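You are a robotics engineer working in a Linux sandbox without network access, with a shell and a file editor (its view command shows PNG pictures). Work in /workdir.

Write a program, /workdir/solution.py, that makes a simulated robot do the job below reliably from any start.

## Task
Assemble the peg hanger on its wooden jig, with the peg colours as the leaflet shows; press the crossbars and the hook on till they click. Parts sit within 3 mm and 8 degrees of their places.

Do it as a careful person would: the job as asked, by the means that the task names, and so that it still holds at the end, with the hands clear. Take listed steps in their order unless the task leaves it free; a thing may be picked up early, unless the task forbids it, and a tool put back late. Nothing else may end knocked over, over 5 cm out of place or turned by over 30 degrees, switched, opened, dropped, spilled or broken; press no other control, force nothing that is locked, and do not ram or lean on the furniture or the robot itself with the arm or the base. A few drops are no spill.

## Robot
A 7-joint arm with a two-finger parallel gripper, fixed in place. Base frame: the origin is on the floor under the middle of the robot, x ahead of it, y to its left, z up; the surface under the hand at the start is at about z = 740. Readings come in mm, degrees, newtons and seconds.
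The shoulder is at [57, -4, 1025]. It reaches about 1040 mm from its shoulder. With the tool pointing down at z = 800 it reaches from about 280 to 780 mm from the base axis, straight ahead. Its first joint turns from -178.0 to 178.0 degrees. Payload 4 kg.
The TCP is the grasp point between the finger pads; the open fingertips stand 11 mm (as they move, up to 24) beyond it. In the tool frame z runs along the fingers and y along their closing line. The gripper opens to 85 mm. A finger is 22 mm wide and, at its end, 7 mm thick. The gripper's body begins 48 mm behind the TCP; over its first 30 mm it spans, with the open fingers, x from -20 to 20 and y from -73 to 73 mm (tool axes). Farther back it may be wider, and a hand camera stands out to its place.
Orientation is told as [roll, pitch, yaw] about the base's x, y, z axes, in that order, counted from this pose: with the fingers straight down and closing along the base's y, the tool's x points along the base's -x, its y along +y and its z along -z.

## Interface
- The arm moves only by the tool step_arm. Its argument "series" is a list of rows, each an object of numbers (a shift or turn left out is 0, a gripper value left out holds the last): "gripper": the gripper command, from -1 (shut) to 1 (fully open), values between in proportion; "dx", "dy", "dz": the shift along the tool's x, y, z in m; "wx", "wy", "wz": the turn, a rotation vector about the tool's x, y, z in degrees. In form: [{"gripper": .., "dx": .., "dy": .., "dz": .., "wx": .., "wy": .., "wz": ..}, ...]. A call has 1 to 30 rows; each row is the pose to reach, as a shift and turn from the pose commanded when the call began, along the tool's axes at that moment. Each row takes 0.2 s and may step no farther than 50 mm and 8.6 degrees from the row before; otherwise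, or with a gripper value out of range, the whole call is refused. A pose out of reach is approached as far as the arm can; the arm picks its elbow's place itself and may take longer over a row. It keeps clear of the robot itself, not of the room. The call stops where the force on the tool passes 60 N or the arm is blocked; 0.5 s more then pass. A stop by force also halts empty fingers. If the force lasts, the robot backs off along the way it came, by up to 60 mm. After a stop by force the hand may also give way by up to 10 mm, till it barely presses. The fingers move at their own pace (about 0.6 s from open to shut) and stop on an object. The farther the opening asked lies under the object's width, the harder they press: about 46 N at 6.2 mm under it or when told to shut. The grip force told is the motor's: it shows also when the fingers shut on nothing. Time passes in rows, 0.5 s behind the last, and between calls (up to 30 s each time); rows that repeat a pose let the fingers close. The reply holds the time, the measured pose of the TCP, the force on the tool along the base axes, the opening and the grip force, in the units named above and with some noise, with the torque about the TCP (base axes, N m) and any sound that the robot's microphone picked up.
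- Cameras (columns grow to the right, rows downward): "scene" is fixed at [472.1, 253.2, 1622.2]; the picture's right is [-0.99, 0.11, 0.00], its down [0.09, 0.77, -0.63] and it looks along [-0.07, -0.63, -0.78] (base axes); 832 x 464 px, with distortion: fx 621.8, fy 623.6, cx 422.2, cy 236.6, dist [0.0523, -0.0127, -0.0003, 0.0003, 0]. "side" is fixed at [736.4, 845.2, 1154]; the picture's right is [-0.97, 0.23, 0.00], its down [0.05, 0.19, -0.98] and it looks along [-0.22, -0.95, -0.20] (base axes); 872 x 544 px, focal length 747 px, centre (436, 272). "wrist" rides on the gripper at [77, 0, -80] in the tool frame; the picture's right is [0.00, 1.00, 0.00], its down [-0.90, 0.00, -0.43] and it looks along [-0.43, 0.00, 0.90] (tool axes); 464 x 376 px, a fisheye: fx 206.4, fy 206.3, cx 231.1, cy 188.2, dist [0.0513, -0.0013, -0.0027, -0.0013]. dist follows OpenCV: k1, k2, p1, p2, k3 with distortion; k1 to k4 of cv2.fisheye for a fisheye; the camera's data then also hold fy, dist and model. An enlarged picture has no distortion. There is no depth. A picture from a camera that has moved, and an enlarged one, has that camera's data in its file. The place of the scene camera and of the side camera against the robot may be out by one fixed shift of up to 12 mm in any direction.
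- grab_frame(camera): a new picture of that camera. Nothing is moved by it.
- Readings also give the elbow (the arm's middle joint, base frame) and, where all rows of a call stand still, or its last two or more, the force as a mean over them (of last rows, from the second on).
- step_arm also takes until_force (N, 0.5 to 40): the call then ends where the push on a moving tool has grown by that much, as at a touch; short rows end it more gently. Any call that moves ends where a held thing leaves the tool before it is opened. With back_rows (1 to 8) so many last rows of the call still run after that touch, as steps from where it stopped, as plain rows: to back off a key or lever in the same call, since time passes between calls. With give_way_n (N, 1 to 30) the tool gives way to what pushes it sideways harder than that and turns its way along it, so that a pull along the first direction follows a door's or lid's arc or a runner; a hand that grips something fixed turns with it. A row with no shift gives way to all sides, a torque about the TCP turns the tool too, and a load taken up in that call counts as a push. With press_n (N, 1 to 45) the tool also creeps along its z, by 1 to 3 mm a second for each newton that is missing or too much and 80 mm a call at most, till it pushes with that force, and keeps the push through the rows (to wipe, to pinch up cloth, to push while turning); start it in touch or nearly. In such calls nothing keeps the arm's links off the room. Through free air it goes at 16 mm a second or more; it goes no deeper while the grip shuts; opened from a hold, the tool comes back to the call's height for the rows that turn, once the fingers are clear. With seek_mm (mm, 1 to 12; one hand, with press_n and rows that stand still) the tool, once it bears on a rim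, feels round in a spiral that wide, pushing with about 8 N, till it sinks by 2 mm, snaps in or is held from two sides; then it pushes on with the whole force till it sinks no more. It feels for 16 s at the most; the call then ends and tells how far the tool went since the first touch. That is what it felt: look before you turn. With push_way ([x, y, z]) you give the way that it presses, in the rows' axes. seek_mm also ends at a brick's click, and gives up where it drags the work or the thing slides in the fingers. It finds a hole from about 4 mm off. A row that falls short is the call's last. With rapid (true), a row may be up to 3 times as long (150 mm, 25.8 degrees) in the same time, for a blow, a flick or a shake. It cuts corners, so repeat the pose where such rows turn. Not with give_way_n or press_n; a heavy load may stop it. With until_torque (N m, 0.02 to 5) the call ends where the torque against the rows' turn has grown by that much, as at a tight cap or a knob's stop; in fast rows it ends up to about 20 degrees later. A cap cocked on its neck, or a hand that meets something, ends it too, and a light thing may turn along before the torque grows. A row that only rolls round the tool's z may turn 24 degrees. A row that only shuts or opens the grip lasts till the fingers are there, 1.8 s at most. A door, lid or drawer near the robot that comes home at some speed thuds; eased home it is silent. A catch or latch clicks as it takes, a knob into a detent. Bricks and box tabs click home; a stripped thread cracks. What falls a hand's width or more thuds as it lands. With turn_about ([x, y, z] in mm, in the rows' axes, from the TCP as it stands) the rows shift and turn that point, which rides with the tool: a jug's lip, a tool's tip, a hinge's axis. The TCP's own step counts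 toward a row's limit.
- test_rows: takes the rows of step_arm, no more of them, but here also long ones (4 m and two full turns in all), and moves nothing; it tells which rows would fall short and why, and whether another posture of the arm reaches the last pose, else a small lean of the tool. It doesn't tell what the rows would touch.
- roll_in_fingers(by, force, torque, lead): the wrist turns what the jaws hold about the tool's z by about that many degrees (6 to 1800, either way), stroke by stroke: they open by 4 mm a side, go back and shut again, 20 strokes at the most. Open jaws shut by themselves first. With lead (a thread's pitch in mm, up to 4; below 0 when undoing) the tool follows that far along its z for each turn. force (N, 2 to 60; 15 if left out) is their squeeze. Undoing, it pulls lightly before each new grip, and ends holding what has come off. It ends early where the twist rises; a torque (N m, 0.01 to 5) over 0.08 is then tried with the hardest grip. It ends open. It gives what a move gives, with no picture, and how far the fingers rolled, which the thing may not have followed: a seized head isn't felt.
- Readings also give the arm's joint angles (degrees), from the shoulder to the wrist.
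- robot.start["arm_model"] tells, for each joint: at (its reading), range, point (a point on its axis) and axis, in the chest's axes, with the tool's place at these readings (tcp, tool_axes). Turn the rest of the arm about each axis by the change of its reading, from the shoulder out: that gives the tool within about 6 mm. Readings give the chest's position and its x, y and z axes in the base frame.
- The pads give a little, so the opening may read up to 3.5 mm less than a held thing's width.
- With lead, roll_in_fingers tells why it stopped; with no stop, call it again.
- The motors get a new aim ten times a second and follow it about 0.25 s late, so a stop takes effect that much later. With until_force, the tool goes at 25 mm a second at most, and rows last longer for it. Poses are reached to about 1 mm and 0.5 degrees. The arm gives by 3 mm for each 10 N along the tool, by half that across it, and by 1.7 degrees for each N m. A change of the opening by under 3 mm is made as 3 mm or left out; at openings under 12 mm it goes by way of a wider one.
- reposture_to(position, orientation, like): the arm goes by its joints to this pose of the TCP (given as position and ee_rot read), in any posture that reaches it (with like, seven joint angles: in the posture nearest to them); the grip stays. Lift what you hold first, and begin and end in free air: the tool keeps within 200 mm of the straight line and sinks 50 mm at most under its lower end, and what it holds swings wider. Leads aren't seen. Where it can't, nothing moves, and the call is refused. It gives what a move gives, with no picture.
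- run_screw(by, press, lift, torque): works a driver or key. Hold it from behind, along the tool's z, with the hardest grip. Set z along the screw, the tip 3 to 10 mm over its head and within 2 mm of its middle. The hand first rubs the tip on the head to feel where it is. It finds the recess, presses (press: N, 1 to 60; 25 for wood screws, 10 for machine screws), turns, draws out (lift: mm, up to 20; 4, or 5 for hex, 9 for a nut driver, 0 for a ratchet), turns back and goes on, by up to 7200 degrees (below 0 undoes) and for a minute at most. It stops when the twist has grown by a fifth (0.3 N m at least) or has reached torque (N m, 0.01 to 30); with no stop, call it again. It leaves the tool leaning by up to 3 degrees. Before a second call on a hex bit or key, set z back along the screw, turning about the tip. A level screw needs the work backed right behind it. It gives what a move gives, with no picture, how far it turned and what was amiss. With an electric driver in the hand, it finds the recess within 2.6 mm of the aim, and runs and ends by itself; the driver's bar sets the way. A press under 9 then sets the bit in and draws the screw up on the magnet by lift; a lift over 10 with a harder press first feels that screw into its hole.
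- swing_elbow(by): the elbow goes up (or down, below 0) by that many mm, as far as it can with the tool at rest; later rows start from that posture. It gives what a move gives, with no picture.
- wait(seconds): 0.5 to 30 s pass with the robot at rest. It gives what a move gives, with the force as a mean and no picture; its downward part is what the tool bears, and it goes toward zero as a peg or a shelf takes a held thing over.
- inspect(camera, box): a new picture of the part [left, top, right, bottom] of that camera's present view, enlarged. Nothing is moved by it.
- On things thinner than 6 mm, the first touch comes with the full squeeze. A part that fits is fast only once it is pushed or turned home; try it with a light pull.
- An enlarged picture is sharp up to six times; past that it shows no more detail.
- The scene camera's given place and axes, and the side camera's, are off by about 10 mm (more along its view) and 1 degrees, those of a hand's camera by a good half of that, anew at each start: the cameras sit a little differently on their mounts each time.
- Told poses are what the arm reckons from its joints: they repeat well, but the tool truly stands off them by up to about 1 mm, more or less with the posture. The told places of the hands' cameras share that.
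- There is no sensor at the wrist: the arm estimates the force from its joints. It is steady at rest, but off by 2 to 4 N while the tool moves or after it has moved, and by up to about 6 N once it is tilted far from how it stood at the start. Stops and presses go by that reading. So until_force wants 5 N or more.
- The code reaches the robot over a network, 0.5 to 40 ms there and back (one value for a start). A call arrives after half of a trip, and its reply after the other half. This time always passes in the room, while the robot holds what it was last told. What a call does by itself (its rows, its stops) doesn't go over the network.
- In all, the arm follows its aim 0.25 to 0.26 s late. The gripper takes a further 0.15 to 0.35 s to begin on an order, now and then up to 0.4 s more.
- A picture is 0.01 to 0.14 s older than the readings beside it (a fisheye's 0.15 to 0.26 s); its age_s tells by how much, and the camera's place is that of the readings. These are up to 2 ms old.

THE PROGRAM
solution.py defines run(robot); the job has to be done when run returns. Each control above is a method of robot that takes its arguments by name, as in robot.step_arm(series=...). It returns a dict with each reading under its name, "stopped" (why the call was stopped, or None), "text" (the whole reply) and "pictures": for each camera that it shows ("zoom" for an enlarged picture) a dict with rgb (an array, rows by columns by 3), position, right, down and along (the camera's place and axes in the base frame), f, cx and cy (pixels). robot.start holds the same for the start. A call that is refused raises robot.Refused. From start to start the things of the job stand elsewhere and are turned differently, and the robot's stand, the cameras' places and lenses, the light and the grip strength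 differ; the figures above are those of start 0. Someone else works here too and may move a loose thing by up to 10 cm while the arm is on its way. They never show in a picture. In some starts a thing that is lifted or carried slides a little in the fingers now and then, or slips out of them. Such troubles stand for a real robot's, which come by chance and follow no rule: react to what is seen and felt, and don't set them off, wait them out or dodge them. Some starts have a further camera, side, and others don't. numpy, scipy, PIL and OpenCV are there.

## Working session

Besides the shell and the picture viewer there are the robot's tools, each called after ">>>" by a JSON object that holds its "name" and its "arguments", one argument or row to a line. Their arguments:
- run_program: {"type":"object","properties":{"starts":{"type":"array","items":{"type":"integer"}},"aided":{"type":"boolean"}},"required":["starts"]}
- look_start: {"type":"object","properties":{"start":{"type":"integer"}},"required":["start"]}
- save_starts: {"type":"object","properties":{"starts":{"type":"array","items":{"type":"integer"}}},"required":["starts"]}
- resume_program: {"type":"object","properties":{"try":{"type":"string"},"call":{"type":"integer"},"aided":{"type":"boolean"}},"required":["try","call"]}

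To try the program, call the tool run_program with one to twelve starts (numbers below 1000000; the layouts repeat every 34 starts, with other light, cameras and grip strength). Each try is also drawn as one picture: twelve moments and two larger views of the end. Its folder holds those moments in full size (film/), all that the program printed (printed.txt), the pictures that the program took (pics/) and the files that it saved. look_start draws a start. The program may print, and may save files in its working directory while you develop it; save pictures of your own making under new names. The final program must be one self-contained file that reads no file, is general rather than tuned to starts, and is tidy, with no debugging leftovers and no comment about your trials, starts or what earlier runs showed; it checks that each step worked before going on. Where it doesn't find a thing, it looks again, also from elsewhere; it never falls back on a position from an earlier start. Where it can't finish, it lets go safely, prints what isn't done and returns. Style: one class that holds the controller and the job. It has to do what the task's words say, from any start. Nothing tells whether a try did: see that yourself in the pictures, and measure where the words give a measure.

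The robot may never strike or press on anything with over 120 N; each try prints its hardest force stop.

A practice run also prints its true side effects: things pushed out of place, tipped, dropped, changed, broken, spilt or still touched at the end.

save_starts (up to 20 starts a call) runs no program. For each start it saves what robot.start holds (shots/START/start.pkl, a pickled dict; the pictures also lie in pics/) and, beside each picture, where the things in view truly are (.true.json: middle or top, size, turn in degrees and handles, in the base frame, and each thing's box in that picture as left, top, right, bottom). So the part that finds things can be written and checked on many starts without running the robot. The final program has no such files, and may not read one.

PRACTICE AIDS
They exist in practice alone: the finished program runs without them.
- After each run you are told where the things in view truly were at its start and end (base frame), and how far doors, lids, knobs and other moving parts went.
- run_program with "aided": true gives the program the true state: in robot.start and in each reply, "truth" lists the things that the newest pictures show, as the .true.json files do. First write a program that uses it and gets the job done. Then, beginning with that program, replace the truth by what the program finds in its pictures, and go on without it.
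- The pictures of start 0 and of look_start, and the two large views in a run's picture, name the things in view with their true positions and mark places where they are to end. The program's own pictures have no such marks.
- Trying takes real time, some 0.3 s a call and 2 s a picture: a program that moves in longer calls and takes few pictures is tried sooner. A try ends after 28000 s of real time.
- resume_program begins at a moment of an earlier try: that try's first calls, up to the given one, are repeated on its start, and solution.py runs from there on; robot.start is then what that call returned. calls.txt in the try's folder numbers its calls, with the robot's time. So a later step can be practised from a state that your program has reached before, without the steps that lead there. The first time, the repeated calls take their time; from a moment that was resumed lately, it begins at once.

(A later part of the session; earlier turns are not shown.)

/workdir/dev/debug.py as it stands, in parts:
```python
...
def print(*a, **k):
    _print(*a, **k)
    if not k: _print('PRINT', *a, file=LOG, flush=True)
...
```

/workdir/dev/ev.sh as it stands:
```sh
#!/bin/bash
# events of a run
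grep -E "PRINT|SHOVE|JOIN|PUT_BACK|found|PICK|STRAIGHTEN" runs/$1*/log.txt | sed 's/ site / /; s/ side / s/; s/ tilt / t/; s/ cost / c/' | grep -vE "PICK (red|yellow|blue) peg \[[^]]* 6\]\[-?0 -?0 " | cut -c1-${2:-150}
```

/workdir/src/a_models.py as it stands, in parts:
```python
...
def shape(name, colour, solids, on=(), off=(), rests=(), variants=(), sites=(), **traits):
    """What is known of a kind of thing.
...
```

View /workdir/runs/036_start352/film.png

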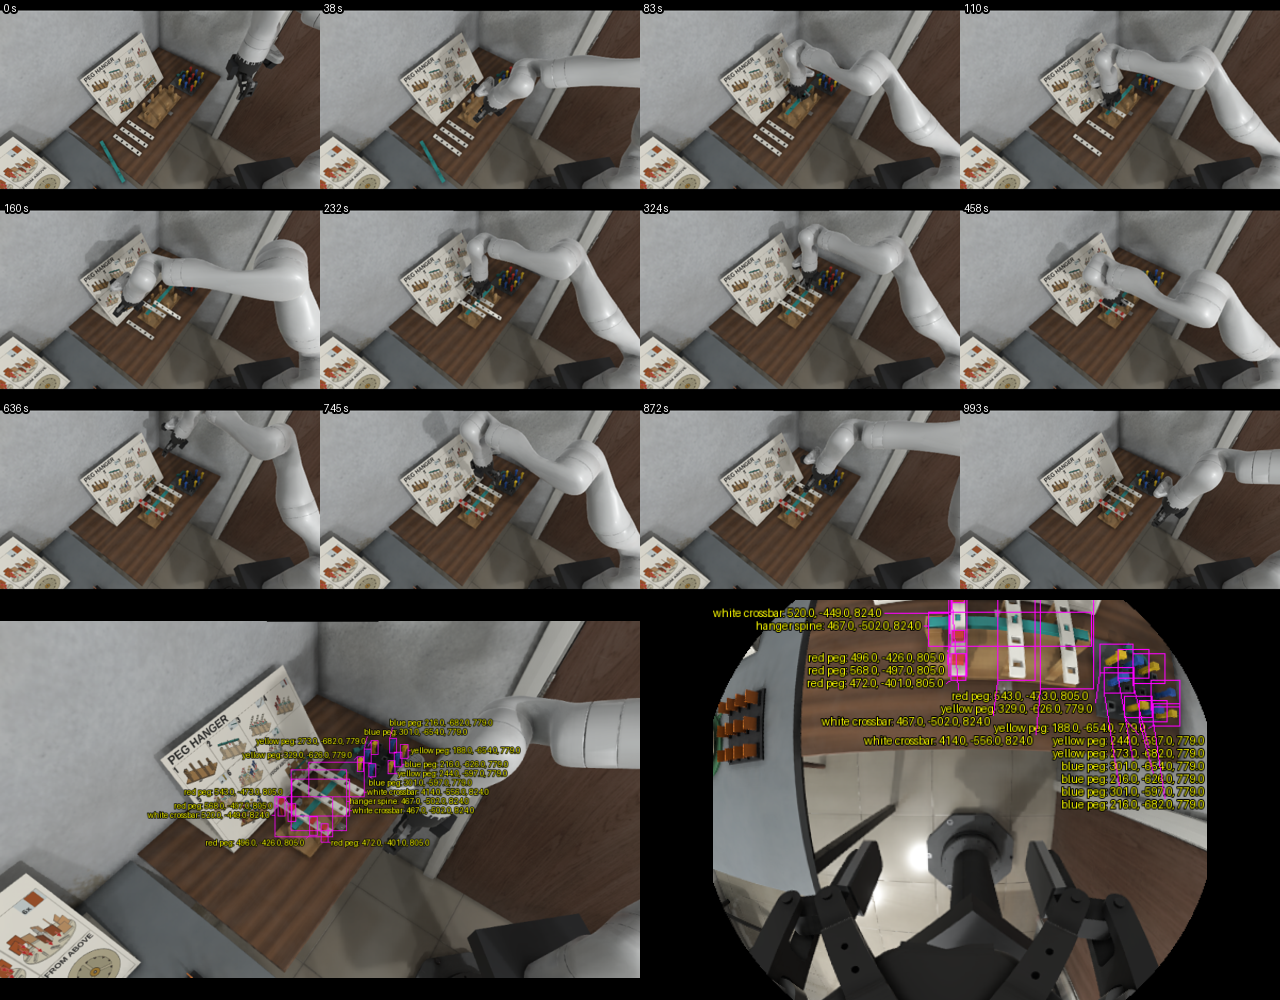

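```bash
cd /workdir && for s in 342 364 367 344; do echo == $s; bash dev/ev.sh 036_start$s 170; done; grep -n -B6 -A2 "60 N\|passed" runs/036_start364/log.txt runs/036_start367/log.txt | cut -c1-230 | head -40
```

```text
== 342
#33   found crossbar [205.5 -1.2 0][-0 -0 -91.1]
#33   found crossbar [268.4 27 0][0 -0 102]
#33   found crossbar [135.7 122.1 0][0 -0 -7.5]
#33   found spine [373.1 59 -0][-0 0 -63.5]
#33   found hook [-134.1 28.8 9.5][-16.3 -124.7 114.3]
#35 PICK hook [-134.1 28.8 9.5][-16.3 -124.7 114.3] [-8 0 65] w 11 s1 t-4 0 0 c83 -> [314.2 -39.1 9.5][-92.6 24.8 -22.7]
#47 PICK spine [373.1 59 -0][-0 0 -63.5] [0 0 5] w 16 s-1 t0 0 0 c0 -> [0 0 70][0 0 0]
#64 PICK crossbar [135.7 122.1 0][0 -0 -7.5] [0 0 4] w 19 s-1 t0 0 0 c2 -> [75 0 80][-0 -0 -90]
#96 PICK crossbar [205.5 -1.2 0][-0 -0 -91.1] [0 0 4] w 19 s-1 t0 0 0 c0 -> [0 0 80][-0 -0 -90]
#114 PICK crossbar [268.4 27 0][0 -0 102] [0 0 4] w 19 s1 t0 0 0 c0 -> [-75 0 80][0 0 90]
PRINT the crossbar is not where it should be
#195   found hook [313 -38 9.5][-92.3 26.4 -24.2]
#195 PICK red peg [231.1 72.1 0][-0 -0 0] [0 0 62] w 12 s1 t0 0 0 c0 -> [75 -33 51][0 0 0]
PRINT the crossbar is not where it should be
#237   found hook [313.1 -38 9.5][-92.3 26.3 -24.1]
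#237 PICK red peg [231.5 71.1 0][-0 0 -0.3] [0 0 62] w 12 s1 t0 0 0 c0 -> [75 -33 51][0 0 0]
#336 PICK yellow peg [-184.8 10.6 5.9][0 0 -0.1] [0 0 62] w 12 s1 t0 0 0 c0 -> [0 33 51][0 0 0]
#438 PICK blue peg [-184.7 50.6 5.9][0 0 -0.1] [0 0 62] w 12 s1 t0 0 0 c0 -> [-75 68 51][0 0 0]
#459 PICK hook [313.1 -38 9.5][-92.3 26.3 -24.1] [0 0 17] w 16 s1 t-42 0 0 c26 -> [251.9 52.1 -0][0 0 120]
#472 PICK hook [252.2 52.1 0][0 -0 120.1] [0 0 24] w 6 s1 t0 0 0 c0 -> [0 0 88][0 0 0]
PRINT The hanger is assembled.
PRINT calls 499 cpu 71 clock 879.1
== 364
#33   found crossbar [196.2 24.2 0][-0 0 88.2]
#33   found crossbar [239.8 26 0][-0 0 85.9]
#33   found crossbar [140.6 23.3 -0][0 0 -87.6]
#33   found spine [373.7 -20.6 -0][0 0 121.3]
#33   found hook [-64.9 138.2 9.5][-59.9 90.1 -82.5]
#35 PICK hook [-64.9 138.2 9.5][-59.9 90.1 -82.5] [0 0 10] w 16 s1 t0 0 0 c44 -> [347.9 112.1 9.5][-72.9 -72.9 66.8]
#47 PICK spine [373.7 -20.6 -0][0 0 121.3] [25 0 5] w 16 s1 t10 0 0 c9 -> [0 0 70][0 0 0]
#64 PICK crossbar [140.6 23.3 -0][0 0 -87.6] [-74 0 4] w 19 s-1 t0 0 0 c37 -> [75 0 80][-0 -0 -90]
PRINT the fingers have missed the crossbar
#95   found crossbar [196.4 24.1 0][-0 0 88.2]
#95   found crossbar [240 25.9 0][-0 0 85.8]
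#95   found crossbar [142.2 -7.3 -0][0 0 -87.5]
#95   found hook [347 111.4 9.5][-73.1 -72.7 66.6]
#95 PICK crossbar [240 25.9 0][-0 0 85.8] [0 0 4] w 19 s1 t0 0 0 c2 -> [75 0 80][0 0 90]
#129 PICK crossbar [196.4 24.1 0][-0 0 88.2] [0 0 4] w 19 s1 t0 0 0 c0 -> [0 0 80][0 0 90]
#147 PICK crossbar [142.2 -7.3 -0][0 0 -87.5] [-74 0 4] w 19 s1 t-32 30 0 c107 -> [212 72 0][-0 -0 -120]
PRINT the fingers have missed the crossbar
#180   found crossbar [139.5 -6.3 0][-0 -0 -86.4]
#180   found hook [346.8 111.5 9.5][-73.1 -72.7 66.7]
#180 PICK crossbar [139.5 -6.3 0][-0 -0 -86.4] [74 0 4] w 19 s-1 t4 -30 -4 c110 -> [192 72 0][0 0 -60]
PRINT the fingers have missed the crossbar
#211   found crossbar [140.1 -7.7 -0][0 -0 87.6]
#211   found hook [347 111.5 9.5][-73.1 -72.7 66.6]
#211 PICK crossbar [140.1 -7.7 -0][0 -0 87.6] [74 0 4] w 19 s1 t20 30 0 c99 -> [212 72 0][0 0 60]
PRINT the fingers have missed the crossbar
#243   found crossbar [145.8 -11.7 -0][-0 0 81.9]
#243   found hook [346.8 111.6 9.5][-73.1 -72.7 66.6]
#243 PICK crossbar [145.8 -11.7 -0][-0 0 81.9] [74 0 4] w 19 s1 t4 0 0 c53 -> [-75 0 80][0 0 90]
#512 PICK hook [346.8 111.6 9.5][-73.1 -72.7 66.6] [0 0 17] w 16 s1 t-42 0 0 c36 -> [251.9 72.1 -0][0 0 120]
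#524 PICK hook [252.2 71.7 0][0 0 119.7] [0 0 24] w 6 s1 t0 0 0 c0 -> [0 0 88][0 0 0]
PRINT The hanger is assembled.
PRINT calls 566 cpu 93 clock 1015.0
== 367
#0 STRAIGHTEN [1 12 18 84 -4 85 -163]
#33   found crossbar [273.6 -27.1 0][-0 0 85.2]
#33   found crossbar [215 41.9 0][-0 0 90.3]
#33   found crossbar [169.6 61.4 0][-0 0 96.9]
#33   found spine [330.1 -116.9 -0][-0 0 96.4]
#33   found hook [46.4 -76.3 9.5][-70.2 -77 70.6]
#35 PICK hook [46.4 -76.3 9.5][-70.2 -77 70.6] [0 -4 10] w 16 s1 t0 0 4 c82 -> [314.2 40.9 9.5][-92.6 24.8 -22.7]
PRINT the fingers have missed the hook
#60   found crossbar [273.5 -27.3 0][-0 0 85.2]
#60   found crossbar [214.9 41.6 0][-0 -0 -89.7]
#60   found crossbar [169.5 61.2 0][-0 0 96.9]
#60   found spine [329.9 -117.1 0][-0 0 96.4]
#60   found hook [37.7 -92.9 9.5][-78.7 -63.3 58]
#60 PICK hook [37.7 -92.9 9.5][-78.7 -63.3 58] [0 0 10] w 16 s1 t0 0 10 c65 -> [314.2 40.9 9.5][-92.6 24.8 -22.7]
#72 PICK spine [329.9 -117.1 0][-0 0 96.4] [0 0 5] w 16 s1 t32 0 0 c17 -> [0 0 70][0 0 0]
#90 PICK crossbar [169.5 61.2 0][-0 0 96.9] [0 0 4] w 19 s1 t0 0 0 c0 -> [75 0 80][0 0 90]
#110 PICK crossbar [214.9 41.6 0][-0 -0 -89.7] [0 0 4] w 19 s-1 t0 0 0 c0 -> [0 0 80][-0 -0 -90]
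#131 PICK crossbar [273.5 -27.3 0][-0 0 85.2] [0 0 4] w 19 s1 t10 0 0 c5 -> [-75 0 80][0 0 90]
#307 PICK yellow peg [-184.8 9.9 5.9][0 0 0] [0 0 62] w 12 s1 t0 0 0 c0 -> [0 68 51][0 0 0]
#407 PICK hook [314 40.1 9.5][-92.6 24.6 -22.6] [0 0 17] w 16 s1 t-42 0 0 c36 -> [251.9 72.1 -0][0 0 120]
#420 PICK hook [252.6 71.3 0][0 0 120] [0 0 24] w 6 s1 t0 0 0 c0 -> [0 0 88][0 0 0]
PRINT The hanger is assembled.
PRINT calls 448 cpu 108 clock 836.4
== 344
#39   found crossbar [3.1 131.9 0][0 -0 5.4]
#39   found crossbar [154.1 71 0][0 0 91.2]
#39   found crossbar [217.8 67.8 -0][-0 0 107.1]
#39   found spine [318.6 -104.3 -0][0 -0 87.4]
#39   found hook [-49.8 -101.9 8.9][-83.9 19.1 -19.3]
#41 PICK hook [-49.8 -101.9 8.9][-83.9 19.1 -19.3] [-8 0 65] w 11 s1 t-4 0 0 c69 -> [327.9 72.1 9.5][-72.9 -72.9 66.8]
PRINT the arm was stopped on its way (stopped in row 11: the held thing left the tool; the commanded pose is now the measured one)
#68   found crossbar [3 132.1 -0][0 -0 5.3]
#68   found crossbar [154.1 71 0][-0 0 91.2]
#68   found crossbar [217.9 67.9 -0][-0 -0 -72.9]
#68   found spine [318.6 -104.5 -0][-0 0 87.4]
#68   found hook [106.8 -34 17.5][-92.5 -25.2 23.1]
#75 SHOVE hook rake [88 -3 14] [-0.5 0.9 -0.1] [73.2 -26.9 90.6] psi 90 lean 0 [69 0 0] -> [110 -22 11]
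#89   SHOVED to [95 -11 14] [-0.9 0.5 -0.1]
#90 SHOVE hook rake [95 -11 14] [-0.9 0.5 -0.1] [37.6 3 88.5] psi 90 lean 12 [34 -34 0] -> [124 -31 11]
#103   SHOVED to [101 -14 14] [-1 0.3 -0.1]
#104 SHOVE hook rake [101 -14 14] [-1 0.3 -0.1] [37.2 -1 89.1] psi 90 lean 12 [38 -22 0] -> [127 -28 11]
#117   SHOVED to [108 -16 14] [-1 -0.1 -0.1]
#118 SHOVE hook rake [108 -16 14] [-1 -0.1 -0.1] [55.5 6.8 88.8] psi 90 lean 12 [18 -32 0] -> [122 -37 11]
#137   SHOVED to [122 -30 12] [-0.7 -0.7 0]
#142 PICK hook [147.2 -4.4 11.3][-39.4 -100 101.6] [0 0 10] w 16 s1 t20 30 0 c91 -> [331.9 107.9 9.5][-0 -132.7 121.6]
#156 PICK spine [318.6 -104.5 -0][-0 0 87.4] [25 0 5] w 16 s1 t20 0 0 c13 -> [0 0 70][0 0 0]
#173 PICK crossbar [154.1 71 0][-0 0 91.2] [0 0 4] w 19 s1 t0 0 0 c7 -> [75 0 80][0 0 90]
#194 PICK crossbar [3 132.1 -0][0 -0 5.3] [0 0 4] w 19 s1 t0 0 0 c0 -> [0 0 80][0 0 90]
#214 PICK crossbar [217.9 67.9 -0][-0 -0 -72.9] [0 0 4] w 19 s-1 t4 0 0 c8 -> [-75 0 80][-0 -0 -90]
#393 PICK blue peg [292.2 72.3 0][0 0 0.3] [0 0 62] w 16 s-1 t10 0 0 c15 -> [-75 -68 51][0 0 0]
#476 PICK hook [332.6 108.3 9.5][-0.2 -132.6 121.5] [0 0 10] w 16 s1 t0 0 0 c9 -> [221 54 9.5][-85.3 49.3 -45.1]
PRINT the arm was stopped on its way (stopped in row 24: the held thing left the tool; the commanded pose is now the measured one)
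#492 STRAIGHTEN [-95 38 -74 77 22 86 71]
#511   found hook [199 45.9 9.5][-84.2 52.1 -47.7]
#511 PICK hook [199 45.9 9.5][-84.2 52.1 -47.7] [0 0 17] w 16 s1 t-42 0 0 c33 -> [251.9 72.1 -0][0 0 120]
#524 PICK hook [252.4 71.6 0][-0 0 120] [0 0 24] w 6 s1 t0 0 0 c0 -> [0 0 88][0 0 0]
PRINT The hanger is assembled.
PRINT calls 553 cpu 149 clock 1064.9
runs/036_start364/log.txt-238-#147  step7  [-0.3 0.1 174.3] psi 90 lean 0 err [-0.4 0.5 -0.1] 0.0 F [-1 1 0] op 27.2  
runs/036_start364/log.txt-239-#147 PICK crossbar [142.2 -7.3 -0][0 0 -87.5] site [-74 0 4] w 19 side 1 tilt -32 30 0 cost 107 -> [212 72 0][-0 -0 -120]
runs/036_start364/log.txt-240-#149  step32 g38 [158.2 102.9 86.8] psi -117 lean 32 err [-0 -0.4 -0.7] 0.1 F [-2 0 3] op 38.4  
runs/036_start364/log.txt-241-#150  fit111 crossbar v1 sup 0.91 [142.2 -7 -0][-0 0 -87.4] d [-0.1 0.3 0] [-0 -0 0.1]
runs/036_start364/log.txt-242-#151  step3  [155.2 98.9 78.8] psi -117 lean 32 err [-0.2 -0 -0.2] 0.1 F [-2 3 5] op 38.4  
runs/036_start364/log.txt-243-#152  step17 uf [140.6 70.7 27.8] psi -117 lean 32 err [-0.2 -0.1 -0.3] 0.1 F [0 1 3] op 38.4  
runs/036_start364/log.txt:244:#153  step3 g0 [144.2 70.5 34.3] psi -117 lean 32 err [3.4 -0.3 6.2] 0.3 F [-1 1 5] op 0.0 stopped in row 3: the force on the tool passe ['stops so far: 1, the hardest at 60 N', 'stopped in row 3: the
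runs/036_start364/log.txt:245:#154  step3 g38 [144.3 70.7 34.3] psi -117 lean 32 err [0.1 0.3 0] 0.1 F [-2 -2 1] op 38.1  ['stops so far: 1, the hardest at 60 N']
runs/036_start364/log.txt-246-PRINT the fingers have missed the crossbar
runs/036_start364/log.txt:247:#155  step9  [144.4 71.5 92.7] psi -117 lean 32 err [0.1 0.7 -1.6] 0.1 F [-1 0 -1] op 38.1  ['stops so far: 1, the hardest at 60 N']
runs/036_start364/log.txt-248-#155 REVIEW
runs/036_start364/log.txt:249:#157  step43 g85 [-16.9 29.3 247.2] psi -0 lean 15 err [-0.6 -0.7 -0.6] 0.2 F [1 0 -1] op 85.1  ['stops so far: 1, the hardest at 60 N']
runs/036_start364/log.txt:250:#159  step20 g85 [0.4 64.7 243.6] psi 90 lean 20 err [0.4 -0.3 0.1] 0.1 F [-1 -1 0] op 85.1  ['stops so far: 1, the hardest at 60 N']
runs/036_start364/log.txt:251:#161  step20 g85 [15.4 29.9 246.8] psi -180 lean 15 err [-0.9 -0.1 -1] 0.2 F [-1 0 0] op 85.1  ['stops so far: 1, the hardest at 60 N']
runs/036_start364/log.txt-252-#162  fit112 spine v3 sup 0.98 [0 -0.6 69.4][-0.6 0.1 0] d [0 -0.5 -0.6] [-0.6 0.1 0]
runs/036_start364/log.txt-253-#162 SURVEY
runs/036_start364/log.txt:254:#163  step21 g85 [330.5 95.8 225.8] psi 90 lean 25 err [0.5 -0.2 0.9] 0.0 F [-1 0 0] op 85.1  ['stops so far: 1, the hardest at 60 N']
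runs/036_start364/log.txt:255:#165  step7 g85 [355.8 -50.1 224.9] psi 90 lean 25 err [0.2 0.3 -0] 0.1 F [0 1 2] op 85.1  ['stops so far: 1, the hardest at 60 N']
runs/036_start364/log.txt:256:#167  step7 g85 [200.3 -33.7 225.3] psi 90 lean 25 err [0.3 0.4 0.3] 0.0 F [-1 -1 1] op 85.1  ['stops so far: 1, the hardest at 60 N']
runs/036_start364/log.txt:257:#169  step7 g85 [130.1 105.7 224.6] psi 90 lean 25 err [0.1 -0.3 -0.4] 0.0 F [1 -1 0] op 85.1  ['stops so far: 1, the hardest at 60 N']
runs/036_start364/log.txt:258:#171  step9 g85 [-40.3 -34.3 224.8] psi 90 lean 25 err [-0.3 -0.2 -0.2] 0.1 F [0 -1 1] op 85.1  ['stops so far: 1, the hardest at 60 N']
runs/036_start364/log.txt:259:#173  step7 g85 [-109.6 106.2 224.7] psi 90 lean 25 err [0.4 0.3 -0.3] 0.1 F [-1 -1 0] op 85.1  ['stops so far: 1, the hardest at 60 N']
runs/036_start364/log.txt:260:#175  step9 g85 [-200 -83.1 225] psi 90 lean 25 err [-0 0.9 0] 0.1 F [-1 -1 1] op 85.1  ['stops so far: 1, the hardest at 60 N']
runs/036_start364/log.txt:261:#177  step6 g85 [-310.2 -104.5 225.3] psi 90 lean 25 err [-0.2 -0.5 0.4] 0.0 F [0 1 1] op 85.1  ['stops so far: 1, the hardest at 60 N']
runs/036_start364/log.txt:262:#179  step8 g85 [-299.4 95.4 224.2] psi 90 lean 25 err [0.6 -0.6 -0.7] 0.1 F [-1 -1 -1] op 85.1  ['stops so far: 1, the hardest at 60 N']
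runs/036_start364/log.txt-263-#180  fit113 leaflet v9 sup 0.60 [34.1 -116.9 0][28.5 -0.2 -0.7] d [3.1 0.4 0] [-1.5 -0 0.3]
runs/036_start364/log.txt-264-#180  fit114 red peg v9 sup 0.95 [-305.6 10.4 6][-0.1 0.4 -0.7] d [-0.4 -0 -0] [-0.1 0.3 -0.6]
--
runs/036_start364/log.txt-301-#180  fit151 crossbar v9 sup 0.99 [139.5 -6.3 0][-0 -0 -86.4] d [0.1 -0 0] [-0 0 -0.1]
runs/036_start364/log.txt-302-#180  fit152 hook v9 sup 0.91 [346.9 111.7 9][-72.4 -72.8 66.7] d [-0.2 -0.4 -2.6] [0.4 0.4 -5.1]
runs/036_start364/log.txt-303-#180  fit153 hook v9 sup 0.91 [346.8 111.5 9.5][-73.1 -72.7 66.7] d [-0.1 -0.1 -0] [0 0 -0.2]
runs/036_start364/log.txt-304-#180   found crossbar [139.5 -6.3 0][-0 -0 -86.4]
runs/036_start364/log.txt-305-#180   found hook [346.8 111.5 9.5][-73.1 -72.7 66.7]
runs/036_start364/log.txt-306-#180 PICK crossbar [139.5 -6.3 0][-0 -0 -86.4] site [74 0 4] w 19 side -1 tilt 4 -30 -4 cost 110 -> [192 72 0][0 0 -60]
runs/036_start364/log.txt:307:#181  step16 g38 [145.9 -71.4 97.7] psi 123 lean 6 err [-0 -0.1 0.4] 0.3 F [1 0 -1] op 37.8  ['stops so far: 1, the hardest at 60 N']
runs/036_start364/log.txt-308-#182  fit154 crossbar v1 sup 0.94 [139.1 -6.2 0][-0 -0 -86.3] d [-0.4 0.1 -0] [-0 -0 0.1]
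runs/036_start364/log.txt:309:#183  step3  [144.9 -72.6 87] psi 124 lean 5 err [-0.5 -0.5 -0.3] 0.3 F [-2 -1 0] op 37.8  ['stops so far: 1, the hardest at 60 N']
runs/036_start364/log.txt:310:#184  step17 uf [144.2 -77.8 28.2] psi 124 lean 6 err [-0.1 0.1 0.6] 0.2 F [0 0 0] op 37.8  ['stops so far: 1, the hardest at 60 N']
runs/036_start364/log.txt:311:#185  step3 g0 [145.8 -79.1 32.8] psi 124 lean 6 err [1.5 -1.2 5.2] 0.4 F [2 1 5] op 0.0  ['stops so far: 1, the hardest at 60 N']
runs/036_start364/log.txt:312:#186  step3 g38 [145.8 -79 32.9] psi 124 lean 6 err [1.5 -1.1 5.3] 0.3 F [-1 0 -2] op 38.1  ['stops so far: 1, the hardest at 60 N']
```

```bash
cd /workdir && L=runs/036_start364/log.txt; grep -A8 "^#64 PICK" $L | cut -c1-170; grep -A8 "^#211 PICK" $L | cut -c1-150;  grep -A8 "^#243 PICK" $L | cut -c1-150; echo; L=runs/036_start367/log.txt; grep -A9 "^#35 PICK" $L | cut -c1-170; echo; L=runs/036_start342/log.txt; grep -B8 "not where" $L | cut -c1-170
```

```text
#64 PICK crossbar [140.6 23.3 -0][0 0 -87.6] site [-74 0 4] w 19 side -1 tilt 0 0 0 cost 37 -> [75 0 80][-0 -0 -90]
#65  step19 g29 [137.8 96.9 95.6] psi 92 lean 0 err [0.4 -0.3 -0.3] 0.2 F [1 -2 1] op 28.8  
#66  fit57 crossbar v1 sup 0.98 [141.2 23.5 -0][0 0 -87.5] d [0.5 0.2 -0] [0 0 0]
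#67  step3  [137.9 97.1 85.7] psi 92 lean 0 err [-0 -0.3 -0.2] 0.2 F [-1 -2 0] op 28.8  
#68  step17 uf [138.3 97.9 25.4] psi 92 lean 0 err [0.3 0.4 -0.5] 0.2 F [-2 -1 -1] op 28.8  
#69  step3 g0 [138.3 97.9 25.4] psi 92 lean 0 err [0.3 0.4 -0.5] 0.2 F [-2 -1 -1] op 0.0  
#70  step3 g29 [138.3 97.9 25.5] psi 92 lean 0 err [0.3 0.4 -0.4] 0.2 F [-2 -1 -1] op 28.8  
PRINT the fingers have missed the crossbar
#71  step8  [138.1 97.6 85.4] psi 92 lean 0 err [-0.1 -0.3 -0.1] 0.0 F [1 -1 1] op 28.8  
#211 PICK crossbar [140.1 -7.7 -0][0 -0 87.6] site [74 0 4] w 19 side 1 tilt 20 30 0 cost 99 -> [212 72 0][0 0 60]
#212  step16 g38 [156 85.4 94.2] psi 58 lean 20 err [-0.1 -1.3 0.2] 0.1 F [0 2 1] op 38.4  ['stops so far: 1, the hardest at 60 N']
#213  fit197 crossbar v1 sup 0.99 [140.5 -7.6 -0][-0 0 87.7] d [0.4 0.1 0] [-0 0 0.1]
#214  step3  [154.7 84.4 85.1] psi 58 lean 20 err [0.2 0.5 0.5] 0.2 F [-3 1 3] op 38.4  ['stops so far: 1, the hardest at 60 N']
#215  step21 uf [143.2 64.9 25.5] psi 58 lean 20 err [0.4 -0.4 1.2] 0.3 F [1 0 4] op 38.7  ['stops so far: 1, the hardest at 60 N']
#216  step3  [143.8 66.7 28.2] psi 58 lean 20 err [0.2 0.2 -0] 0.2 F [-1 -1 0] op 38.4  ['stops so far: 1, the hardest at 60 N']
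#217  step3 g0 [145.8 65.6 34.2] psi 58 lean 20 err [2.1 -1 6] 0.5 F [0 0 8] op 0.0  ['stops so far: 1, the hardest at 60 N']
#218  step3 g38 [145.8 65.7 34.3] psi 58 lean 20 err [2.1 -0.9 6.1] 0.5 F [0 1 -1] op 38.1  ['stops so far: 1, the hardest at 60 N']
PRINT the fingers have missed the crossbar
#243 PICK crossbar [145.8 -11.7 -0][-0 0 81.9] site [74 0 4] w 19 side 1 tilt 4 0 0 cost 53 -> [-75 0 80][0 0 90]
#244  step16 g29 [157 69 95.3] psi 82 lean 4 err [-0 1.1 -1.1] 0.5 F [-2 0 1] op 29.1  ['stops so far: 1, the hardest at 60 N']
#245  fit240 crossbar v1 sup 0.98 [146.4 -11.6 -0][-0 0 82] d [0.6 0.1 -0] [-0 0 0.1]
#246  step3  [157.4 67.5 86.7] psi 82 lean 4 err [-0.1 0.1 0.2] 0.3 F [0 0 0] op 29.1  ['stops so far: 1, the hardest at 60 N']
#247  step18 uf [156.7 63.3 27] psi 82 lean 4 err [-0.2 0 0.4] 0.3 F [-1 0 2] op 29.1  ['stops so far: 1, the hardest at 60 N']
#248  step3 g0 [156.7 63.4 27.1] psi 82 lean 4 err [-0.2 0.1 0.5] 0.3 F [-1 0 2] op 18.9  ['stops so far: 1, the hardest at 60 N']
#249  step7  [156.9 63.4 66.5] psi 82 lean 4 err [0 0.2 -0.1] 0.3 F [-2 -1 -2] op 18.9  ['stops so far: 1, the hardest at 60 N']
#249 INSERT crossbar
#250  step11  [-75.3 75.6 142.4] psi 90 lean 4 err [-0.3 -0 0.2] 0.2 F [-2 0 1] op 18.9  ['stops so far: 1, the hardest at 60 N']

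#35 PICK hook [46.4 -76.3 9.5][-70.2 -77 70.6] site [0 -4 10] w 16 side 1 tilt 0 0 4 cost 82 -> [314.2 40.9 9.5][-92.6 24.8 -22.7]
#36  step19 g21 [35.4 -70.6 103.7] psi 6 lean 4 err [-0.2 0.4 -0.6] 0.4 F [-3 -1 -1] op 20.8  
#37  fit52 hook v1 sup 0.85 [46.5 -76.4 9.5][-70.4 -76.7 70.2] d [0.1 0.2 -0] [0 -0 -0.5]
#38  step3  [35.6 -71.3 94] psi 5 lean 4 err [-0.1 0.3 -0.3] 0.2 F [-1 0 -1] op 20.8  
#39  step17 uf [36.6 -75.4 34.5] psi 5 lean 4 err [0.5 0.4 0] 0.2 F [-2 0 -1] op 20.8  
#40  step3 g0 [35.7 -77.4 39.6] psi 5 lean 4 err [-0.4 -1.5 5.1] 0.3 F [0 1 -2] op 0.0 stopped in row 2: the force on the tool passe ['stops so far: 1, the hardest at 60 
#41  step3 g21 [36.1 -77.4 39.8] psi 5 lean 4 err [0.4 -0.1 0.2] 0.1 F [-2 0 -1] op 20.8  ['stops so far: 1, the hardest at 60 N']
PRINT the fingers have missed the hook
#42  step9  [36.3 -77.4 100] psi 5 lean 4 err [0.2 0.1 0.2] 0.0 F [0 0 1] op 20.8  ['stops so far: 1, the hardest at 60 N']
#42 REVIEW

#159 INSERT red peg
#160  step14  [74.3 -50.6 175.6] psi 0 lean 0 err [-0.5 -0.6 0.9] 0.2 F [0 -1 0] op 11.5  
#161  fit75 red peg v1 sup 0.94 [-0.6 -0.3 71][-0.3 179.9 0.8] d [-0.2 0.1 0.2] [0.4 0.1 0.2]
#162  step3  [74.7 -50.9 167.6] psi 0 lean 0 err [0.1 -0.6 -0.3] 0.2 F [0 -1 0] op 11.5  
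#163  step16 uf [74.2 -50.8 158.6] psi 0 lean 0 err [-0.3 -0.4 11.7] 0.2 F [-1 0 3] op 11.5 stopped in row 11: the force on the tool chan ["stopped in row 11: the force o
#164  step3  [74.3 -50.6 163.1] psi 0 lean 0 err [-0.4 -0.2 -0.5] 0.2 F [0 0 1] op 11.5  
#165  fit76 red peg v1 sup 0.93 [-0.6 0.2 70.6][-0.3 179.9 0.2] d [-0.2 -0.1 -0] [0.1 -0 -0]
#165  fit77 crossbar v1 sup 0.32 [75.3 -0 80][0 0 -90.1] d [0.3 -0 0] [0 -0 -0.1]
PRINT the crossbar is not where it should be
--
#201 INSERT red peg
#202  step11  [75 -50.4 174.4] psi -0 lean 0 err [-0.2 -0.4 -0.6] 0.2 F [0 0 0] op 11.5  
#203  fit127 red peg v1 sup 0.94 [-0.1 -0.3 71.1][-0.2 179.9 0.8] d [-0.2 0.1 0.1] [0.4 0.1 0.1]
#204  step3  [75 -50.6 167.7] psi 0 lean 1 err [0 -0.2 -0.3] 0.3 F [-1 -1 0] op 11.5  
#205  step16 uf [74.7 -51 158.8] psi 0 lean 1 err [-0.3 -0.6 11.8] 0.4 F [-1 0 0] op 11.5 stopped in row 11: the force on the tool chan ["stopped in row 11: the force on 
#206  step3  [75.9 -49.9 163.3] psi -0 lean 0 err [0.7 0.5 -0.5] 0.3 F [0 -1 0] op 11.5  
#207  fit128 red peg v1 sup 0.93 [0.3 0.3 70.8][0.2 -179.8 -0.2] d [-0.2 0 -0] [0.1 -0 -0]
#207  fit129 crossbar v1 sup 0.27 [75.5 -0 80][0 0 -90.1] d [0.5 -0 0] [0 0 -0.1]
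PRINT the crossbar is not where it should be
```

```bash
cd /workdir && cat dev/t_fit.py | head -30; ls runs/036_start342 | head -20; python - <<'E'
import cv2,numpy as np
ims=[cv2.imread(f'runs/036_start342/fit{n}.jpg') for n in (77,129)]+[cv2.imread('runs/036_start364/fit57.jpg')]
h=max(i.shape[0] for i in ims)
cv2.imwrite('v/a.png',np.hstack([np.pad(i,((0,h-i.shape[0]),(0,4),(0,0))) for i in ims]))
print([i.shape for i in ims])
E
grep "crossbar v1" runs/036_start3*/log.txt | awk '{print $1, $6}' | sed 's/runs.036_start//; s/.log.txt:#[0-9]*//' | sort -k2 -n | head -20 | tr '\n' ';'
```

```text
exec(open('dev/off.py').read())
F=fits_of(sys.argv[1]); j=blank(); j.fixtures['leaflet']=boxes([block(1,1,1)],pose((0,-900,0))); ims=[]
for n in map(int,sys.argv[2:]):
    f=F[n]; j.mount=f.mount; k=PARTS[f.name][0]; m,s=j.fit(k,f.guess,[f.view],f.spread,f.screens,f.reach,f.axes); print(n,round(s,2))
    im=overlay(j,k,m,f.view,f.screens); ims.append(cv2.resize(im,(int(im.shape[1]*560/im.shape[0]),560)))
cv2.imwrite('v/a.png',np.hstack(ims))
calls.txt
film
film.png
fit126.jpg
fit127.jpg
fit128.jpg
fit129.jpg
fit178.jpg
fit179.jpg
fit180.jpg
fit181.jpg
fit182.jpg
fit183.jpg
fit184.jpg
fit185.jpg
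fit186.jpg
fit187.jpg
fit188.jpg
fit189.jpg
fit190.jpg
[(464, 464, 3), (464, 464, 3), (464, 464, 3)]
342 0.27;342 0.32;342 0.43;344 0.55;364 0.58;357 0.60;342 0.65;342 0.65;352 0.66;357 0.69;348 0.72;344 0.74;344 0.74;344 0.74;352 0.74;350 0.76;350 0.77;350 0.77;364 0.77;342 0.78;
```

View /workdir/v/a.png

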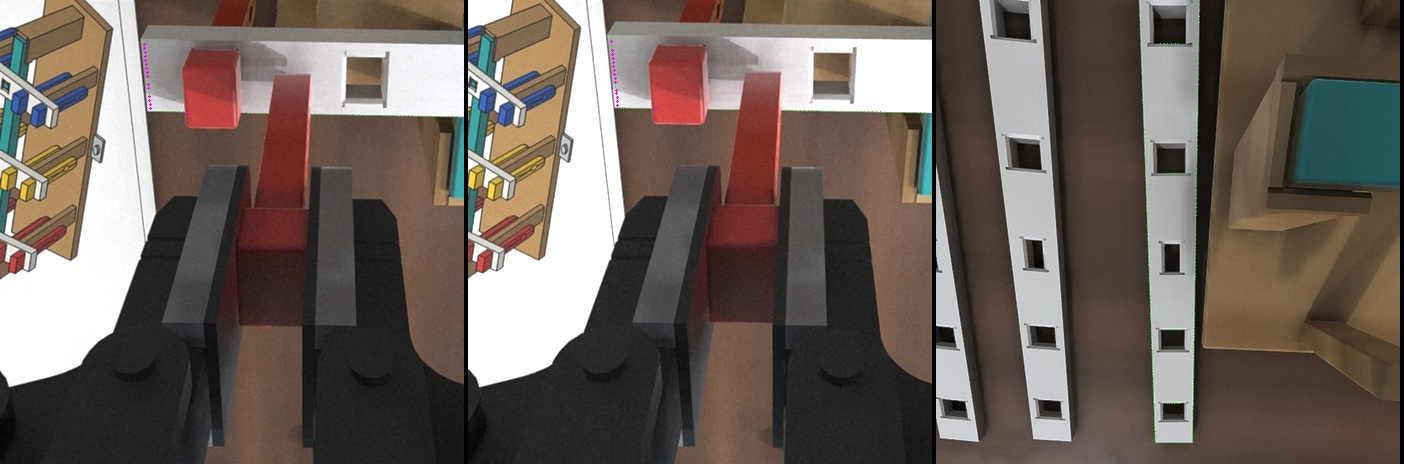

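```bash
cd /workdir && grep -h "peg v3" runs/036_start3*/log.txt | awk '{print $7}' | sort -n | awk '{a[NR]=$1} END{print NR, a[1],a[2],a[3],a[5],a[10],a[int(NR/2)]}'; grep -h "peg v3" runs/036_start348/log.txt | cut -c1-120 | head -12; cat dev/off.py
```

```text
110 0.69 0.69 0.69 0.73 0.75 0.83
#406  fit143 red peg v3 sup 0.90 [75.5 -68 30.8][0.5 0.1 -0.4] d [0.5 -0.3 -0.2] [0.5 0.1 -0.4]
#406  fit144 red peg v3 sup 0.86 [75.6 -33.4 30.9][-0.1 -0.1 -0.2] d [0.5 -0.4 -0.1] [-0.1 -0.1 -0.2]
#406  fit145 red peg v3 sup 0.81 [74.3 32.8 32.4][0.4 0.3 1.2] d [-0.5 -0.5 1.4] [0.4 0.3 1.2]
#406  fit146 red peg v3 sup 0.84 [74.5 68.6 31.8][1.3 0.1 2.3] d [-0.4 -0.2 0.8] [1.3 0.1 2.3]
#406  fit147 yellow peg v3 sup 0.78 [0.4 -68.2 31.5][0.2 0.2 0.6] d [0.5 -0.3 0.5] [0.2 0.2 0.6]
#406  fit148 yellow peg v3 sup 0.81 [-0.1 -33.3 31.4][-0.1 0.2 -0.5] d [0 -0.2 0.4] [-0.1 0.2 -0.5]
#406  fit149 yellow peg v3 sup 0.86 [-0.3 32.3 31.8][-0 0.1 -0.4] d [-0.3 -0.6 0.8] [-0 0.1 -0.4]
#406  fit150 yellow peg v3 sup 0.73 [-0.7 67.5 32.1][0.1 0 1.3] d [-0.7 -0.5 1.1] [0.1 0 1.3]
#406  fit151 blue peg v3 sup 0.84 [-75.6 -68.3 30.5][0 -0.1 0.5] d [-0.6 -0.4 -0.5] [0 -0.1 0.5]
#406  fit152 blue peg v3 sup 0.89 [-75.3 -33.6 31.2][-0.1 -0.2 0.5] d [-0.5 -0.5 0.2] [-0.1 -0.2 0.5]
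#406  fit153 blue peg v3 sup 0.98 [-75.4 32.3 31.2][0.1 -0.3 -0.4] d [-0.6 -0.8 0.2] [0.1 -0.3 -0.4]
#406  fit154 blue peg v3 sup 0.89 [-75.2 67.5 31.7][0.5 -0.1 -0.9] d [-0.3 -0.8 0.7] [0.5 -0.1 -0.9]
import sys,pickle,glob,time,json,os
exec(compile(''.join(open(f).read() for f in sorted(glob.glob('src/*.py'))),'src','exec'))
np.set_printoptions(suppress=True,linewidth=200,precision=2)
sys.path.insert(0,'dev'); from geo import tile
def job_of(run):
    s=int(run.split('start')[1])%34
    j=Assembler(SimpleNamespace(start=pickle.load(open(f'shots/{s}/start.pkl','rb'))))
    j.origin,j.mount,j.shoulder,V,j.tool=pickle.load(open(f'{run}/survey.pkl','rb'))
    for v in V: v.rgb=v.rgb.astype(np.float32)
    j.fixtures['jig']=JIG_BOXES
    return j,V
def overlay(j,kind,m,v,screens=NO_BOXES,im=None):
    if im is None: im=v.rgb[:,:,::-1].clip(0,255).astype(np.uint8).copy()
    p,s,n=j.outline(kind,m,v,screens)
    if len(s):
        o,g=j.edges(v,kind.colour,s,n,3)
        for (x,y),gg in zip(s,g&(abs(o)<1.5)): cv2.circle(im,(int(round(x)),int(round(y))),0 if gg else 1,(0,255,0) if gg else (255,0,255),-1)
    return im
def records(run):
    out=[]
    with open(f'{run}/rec.pkl','rb') as f:
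        while True:
            try: out.append(pickle.load(f))
            except EOFError: return out
def toolpose(t):
    m=pose(t['position']); m[:3,:3]=Rotation.from_euler('xyz',t['ee_rot'],degrees=True).as_matrix(); return m@TOOL_DOWN
def fits_of(run):
    out={}
    with open(glob.glob(f'runs/{run}*')[0]+'/fits.pkl','rb') as f:
        while True:
            try: n,name,guess,v,bal,spread,screens,reach,axes,mount=pickle.load(f)
            except EOFError: return out
            v=SimpleNamespace(**v); v.rgb=cv2.imdecode(v.rgb,1)*bal
            out[n]=SimpleNamespace(name=name,guess=guess,view=v,spread=spread,screens=screens,reach=reach,axes=axes,mount=mount)
def blank():
    return Assembler(SimpleNamespace(start=pickle.load(open('shots/0/start.pkl','rb'))))
def replay(run):
    """job with the run's world, and a function giving the view of an inspect call"""
    d=glob.glob(f'runs/{run}*')[0]; W=pickle.load(open(d+'/world.pkl','rb')); j=blank(); j.origin,j.mount,j.shoulder=W[5:]
    j.table,j.leaflet,j.rack,j.fixtures,T=W[:5]; j.things=[Thing(PARTS[n][0],m,RESTING) for n,m in T]; R=records(d)
    first=next(o for n,k,o in R if n=='inspect'); j.balance=white_balance(cv2.imdecode(first['pictures']['zoom']['rgb'],1).astype(np.float32))
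    def view(n):
        assert R[n][0]=='inspect',R[n][0]
        j.note(next(o for nm,k,o in R[n::-1] if nm!='inspect')); p=R[n][2]['pictures']['zoom']
        return j.view_of(dict(p,rgb=cv2.imdecode(p['rgb'],1)))
    return j,view,R
def load_snap(path):
    ns=dict(globals()); exec(open('dev/debug.py').read().split('class Dev(')[0],ns)
    j=blank(); vars(j).update(ns['Unpk'](open(path,'rb')).load()); R=records(os.path.dirname(path))
    def view(n):
        assert R[n][0]=='inspect',R[n][0]
        j.note(next(o for nm,k,o in R[n::-1] if nm!='inspect')); p=R[n][2]['pictures']['zoom']
        return j.view_of(dict(p,rgb=cv2.imdecode(p['rgb'],1)))
    return j,view,R
def brief(t): return f'{t.kind.name} {apply(t.pose,t.kind.middle).round()} z{t.pose[:3,2].round(1)} y{t.pose[:3,1].round(1)} {"R" if t.spread is RESTING else "L"}'
```

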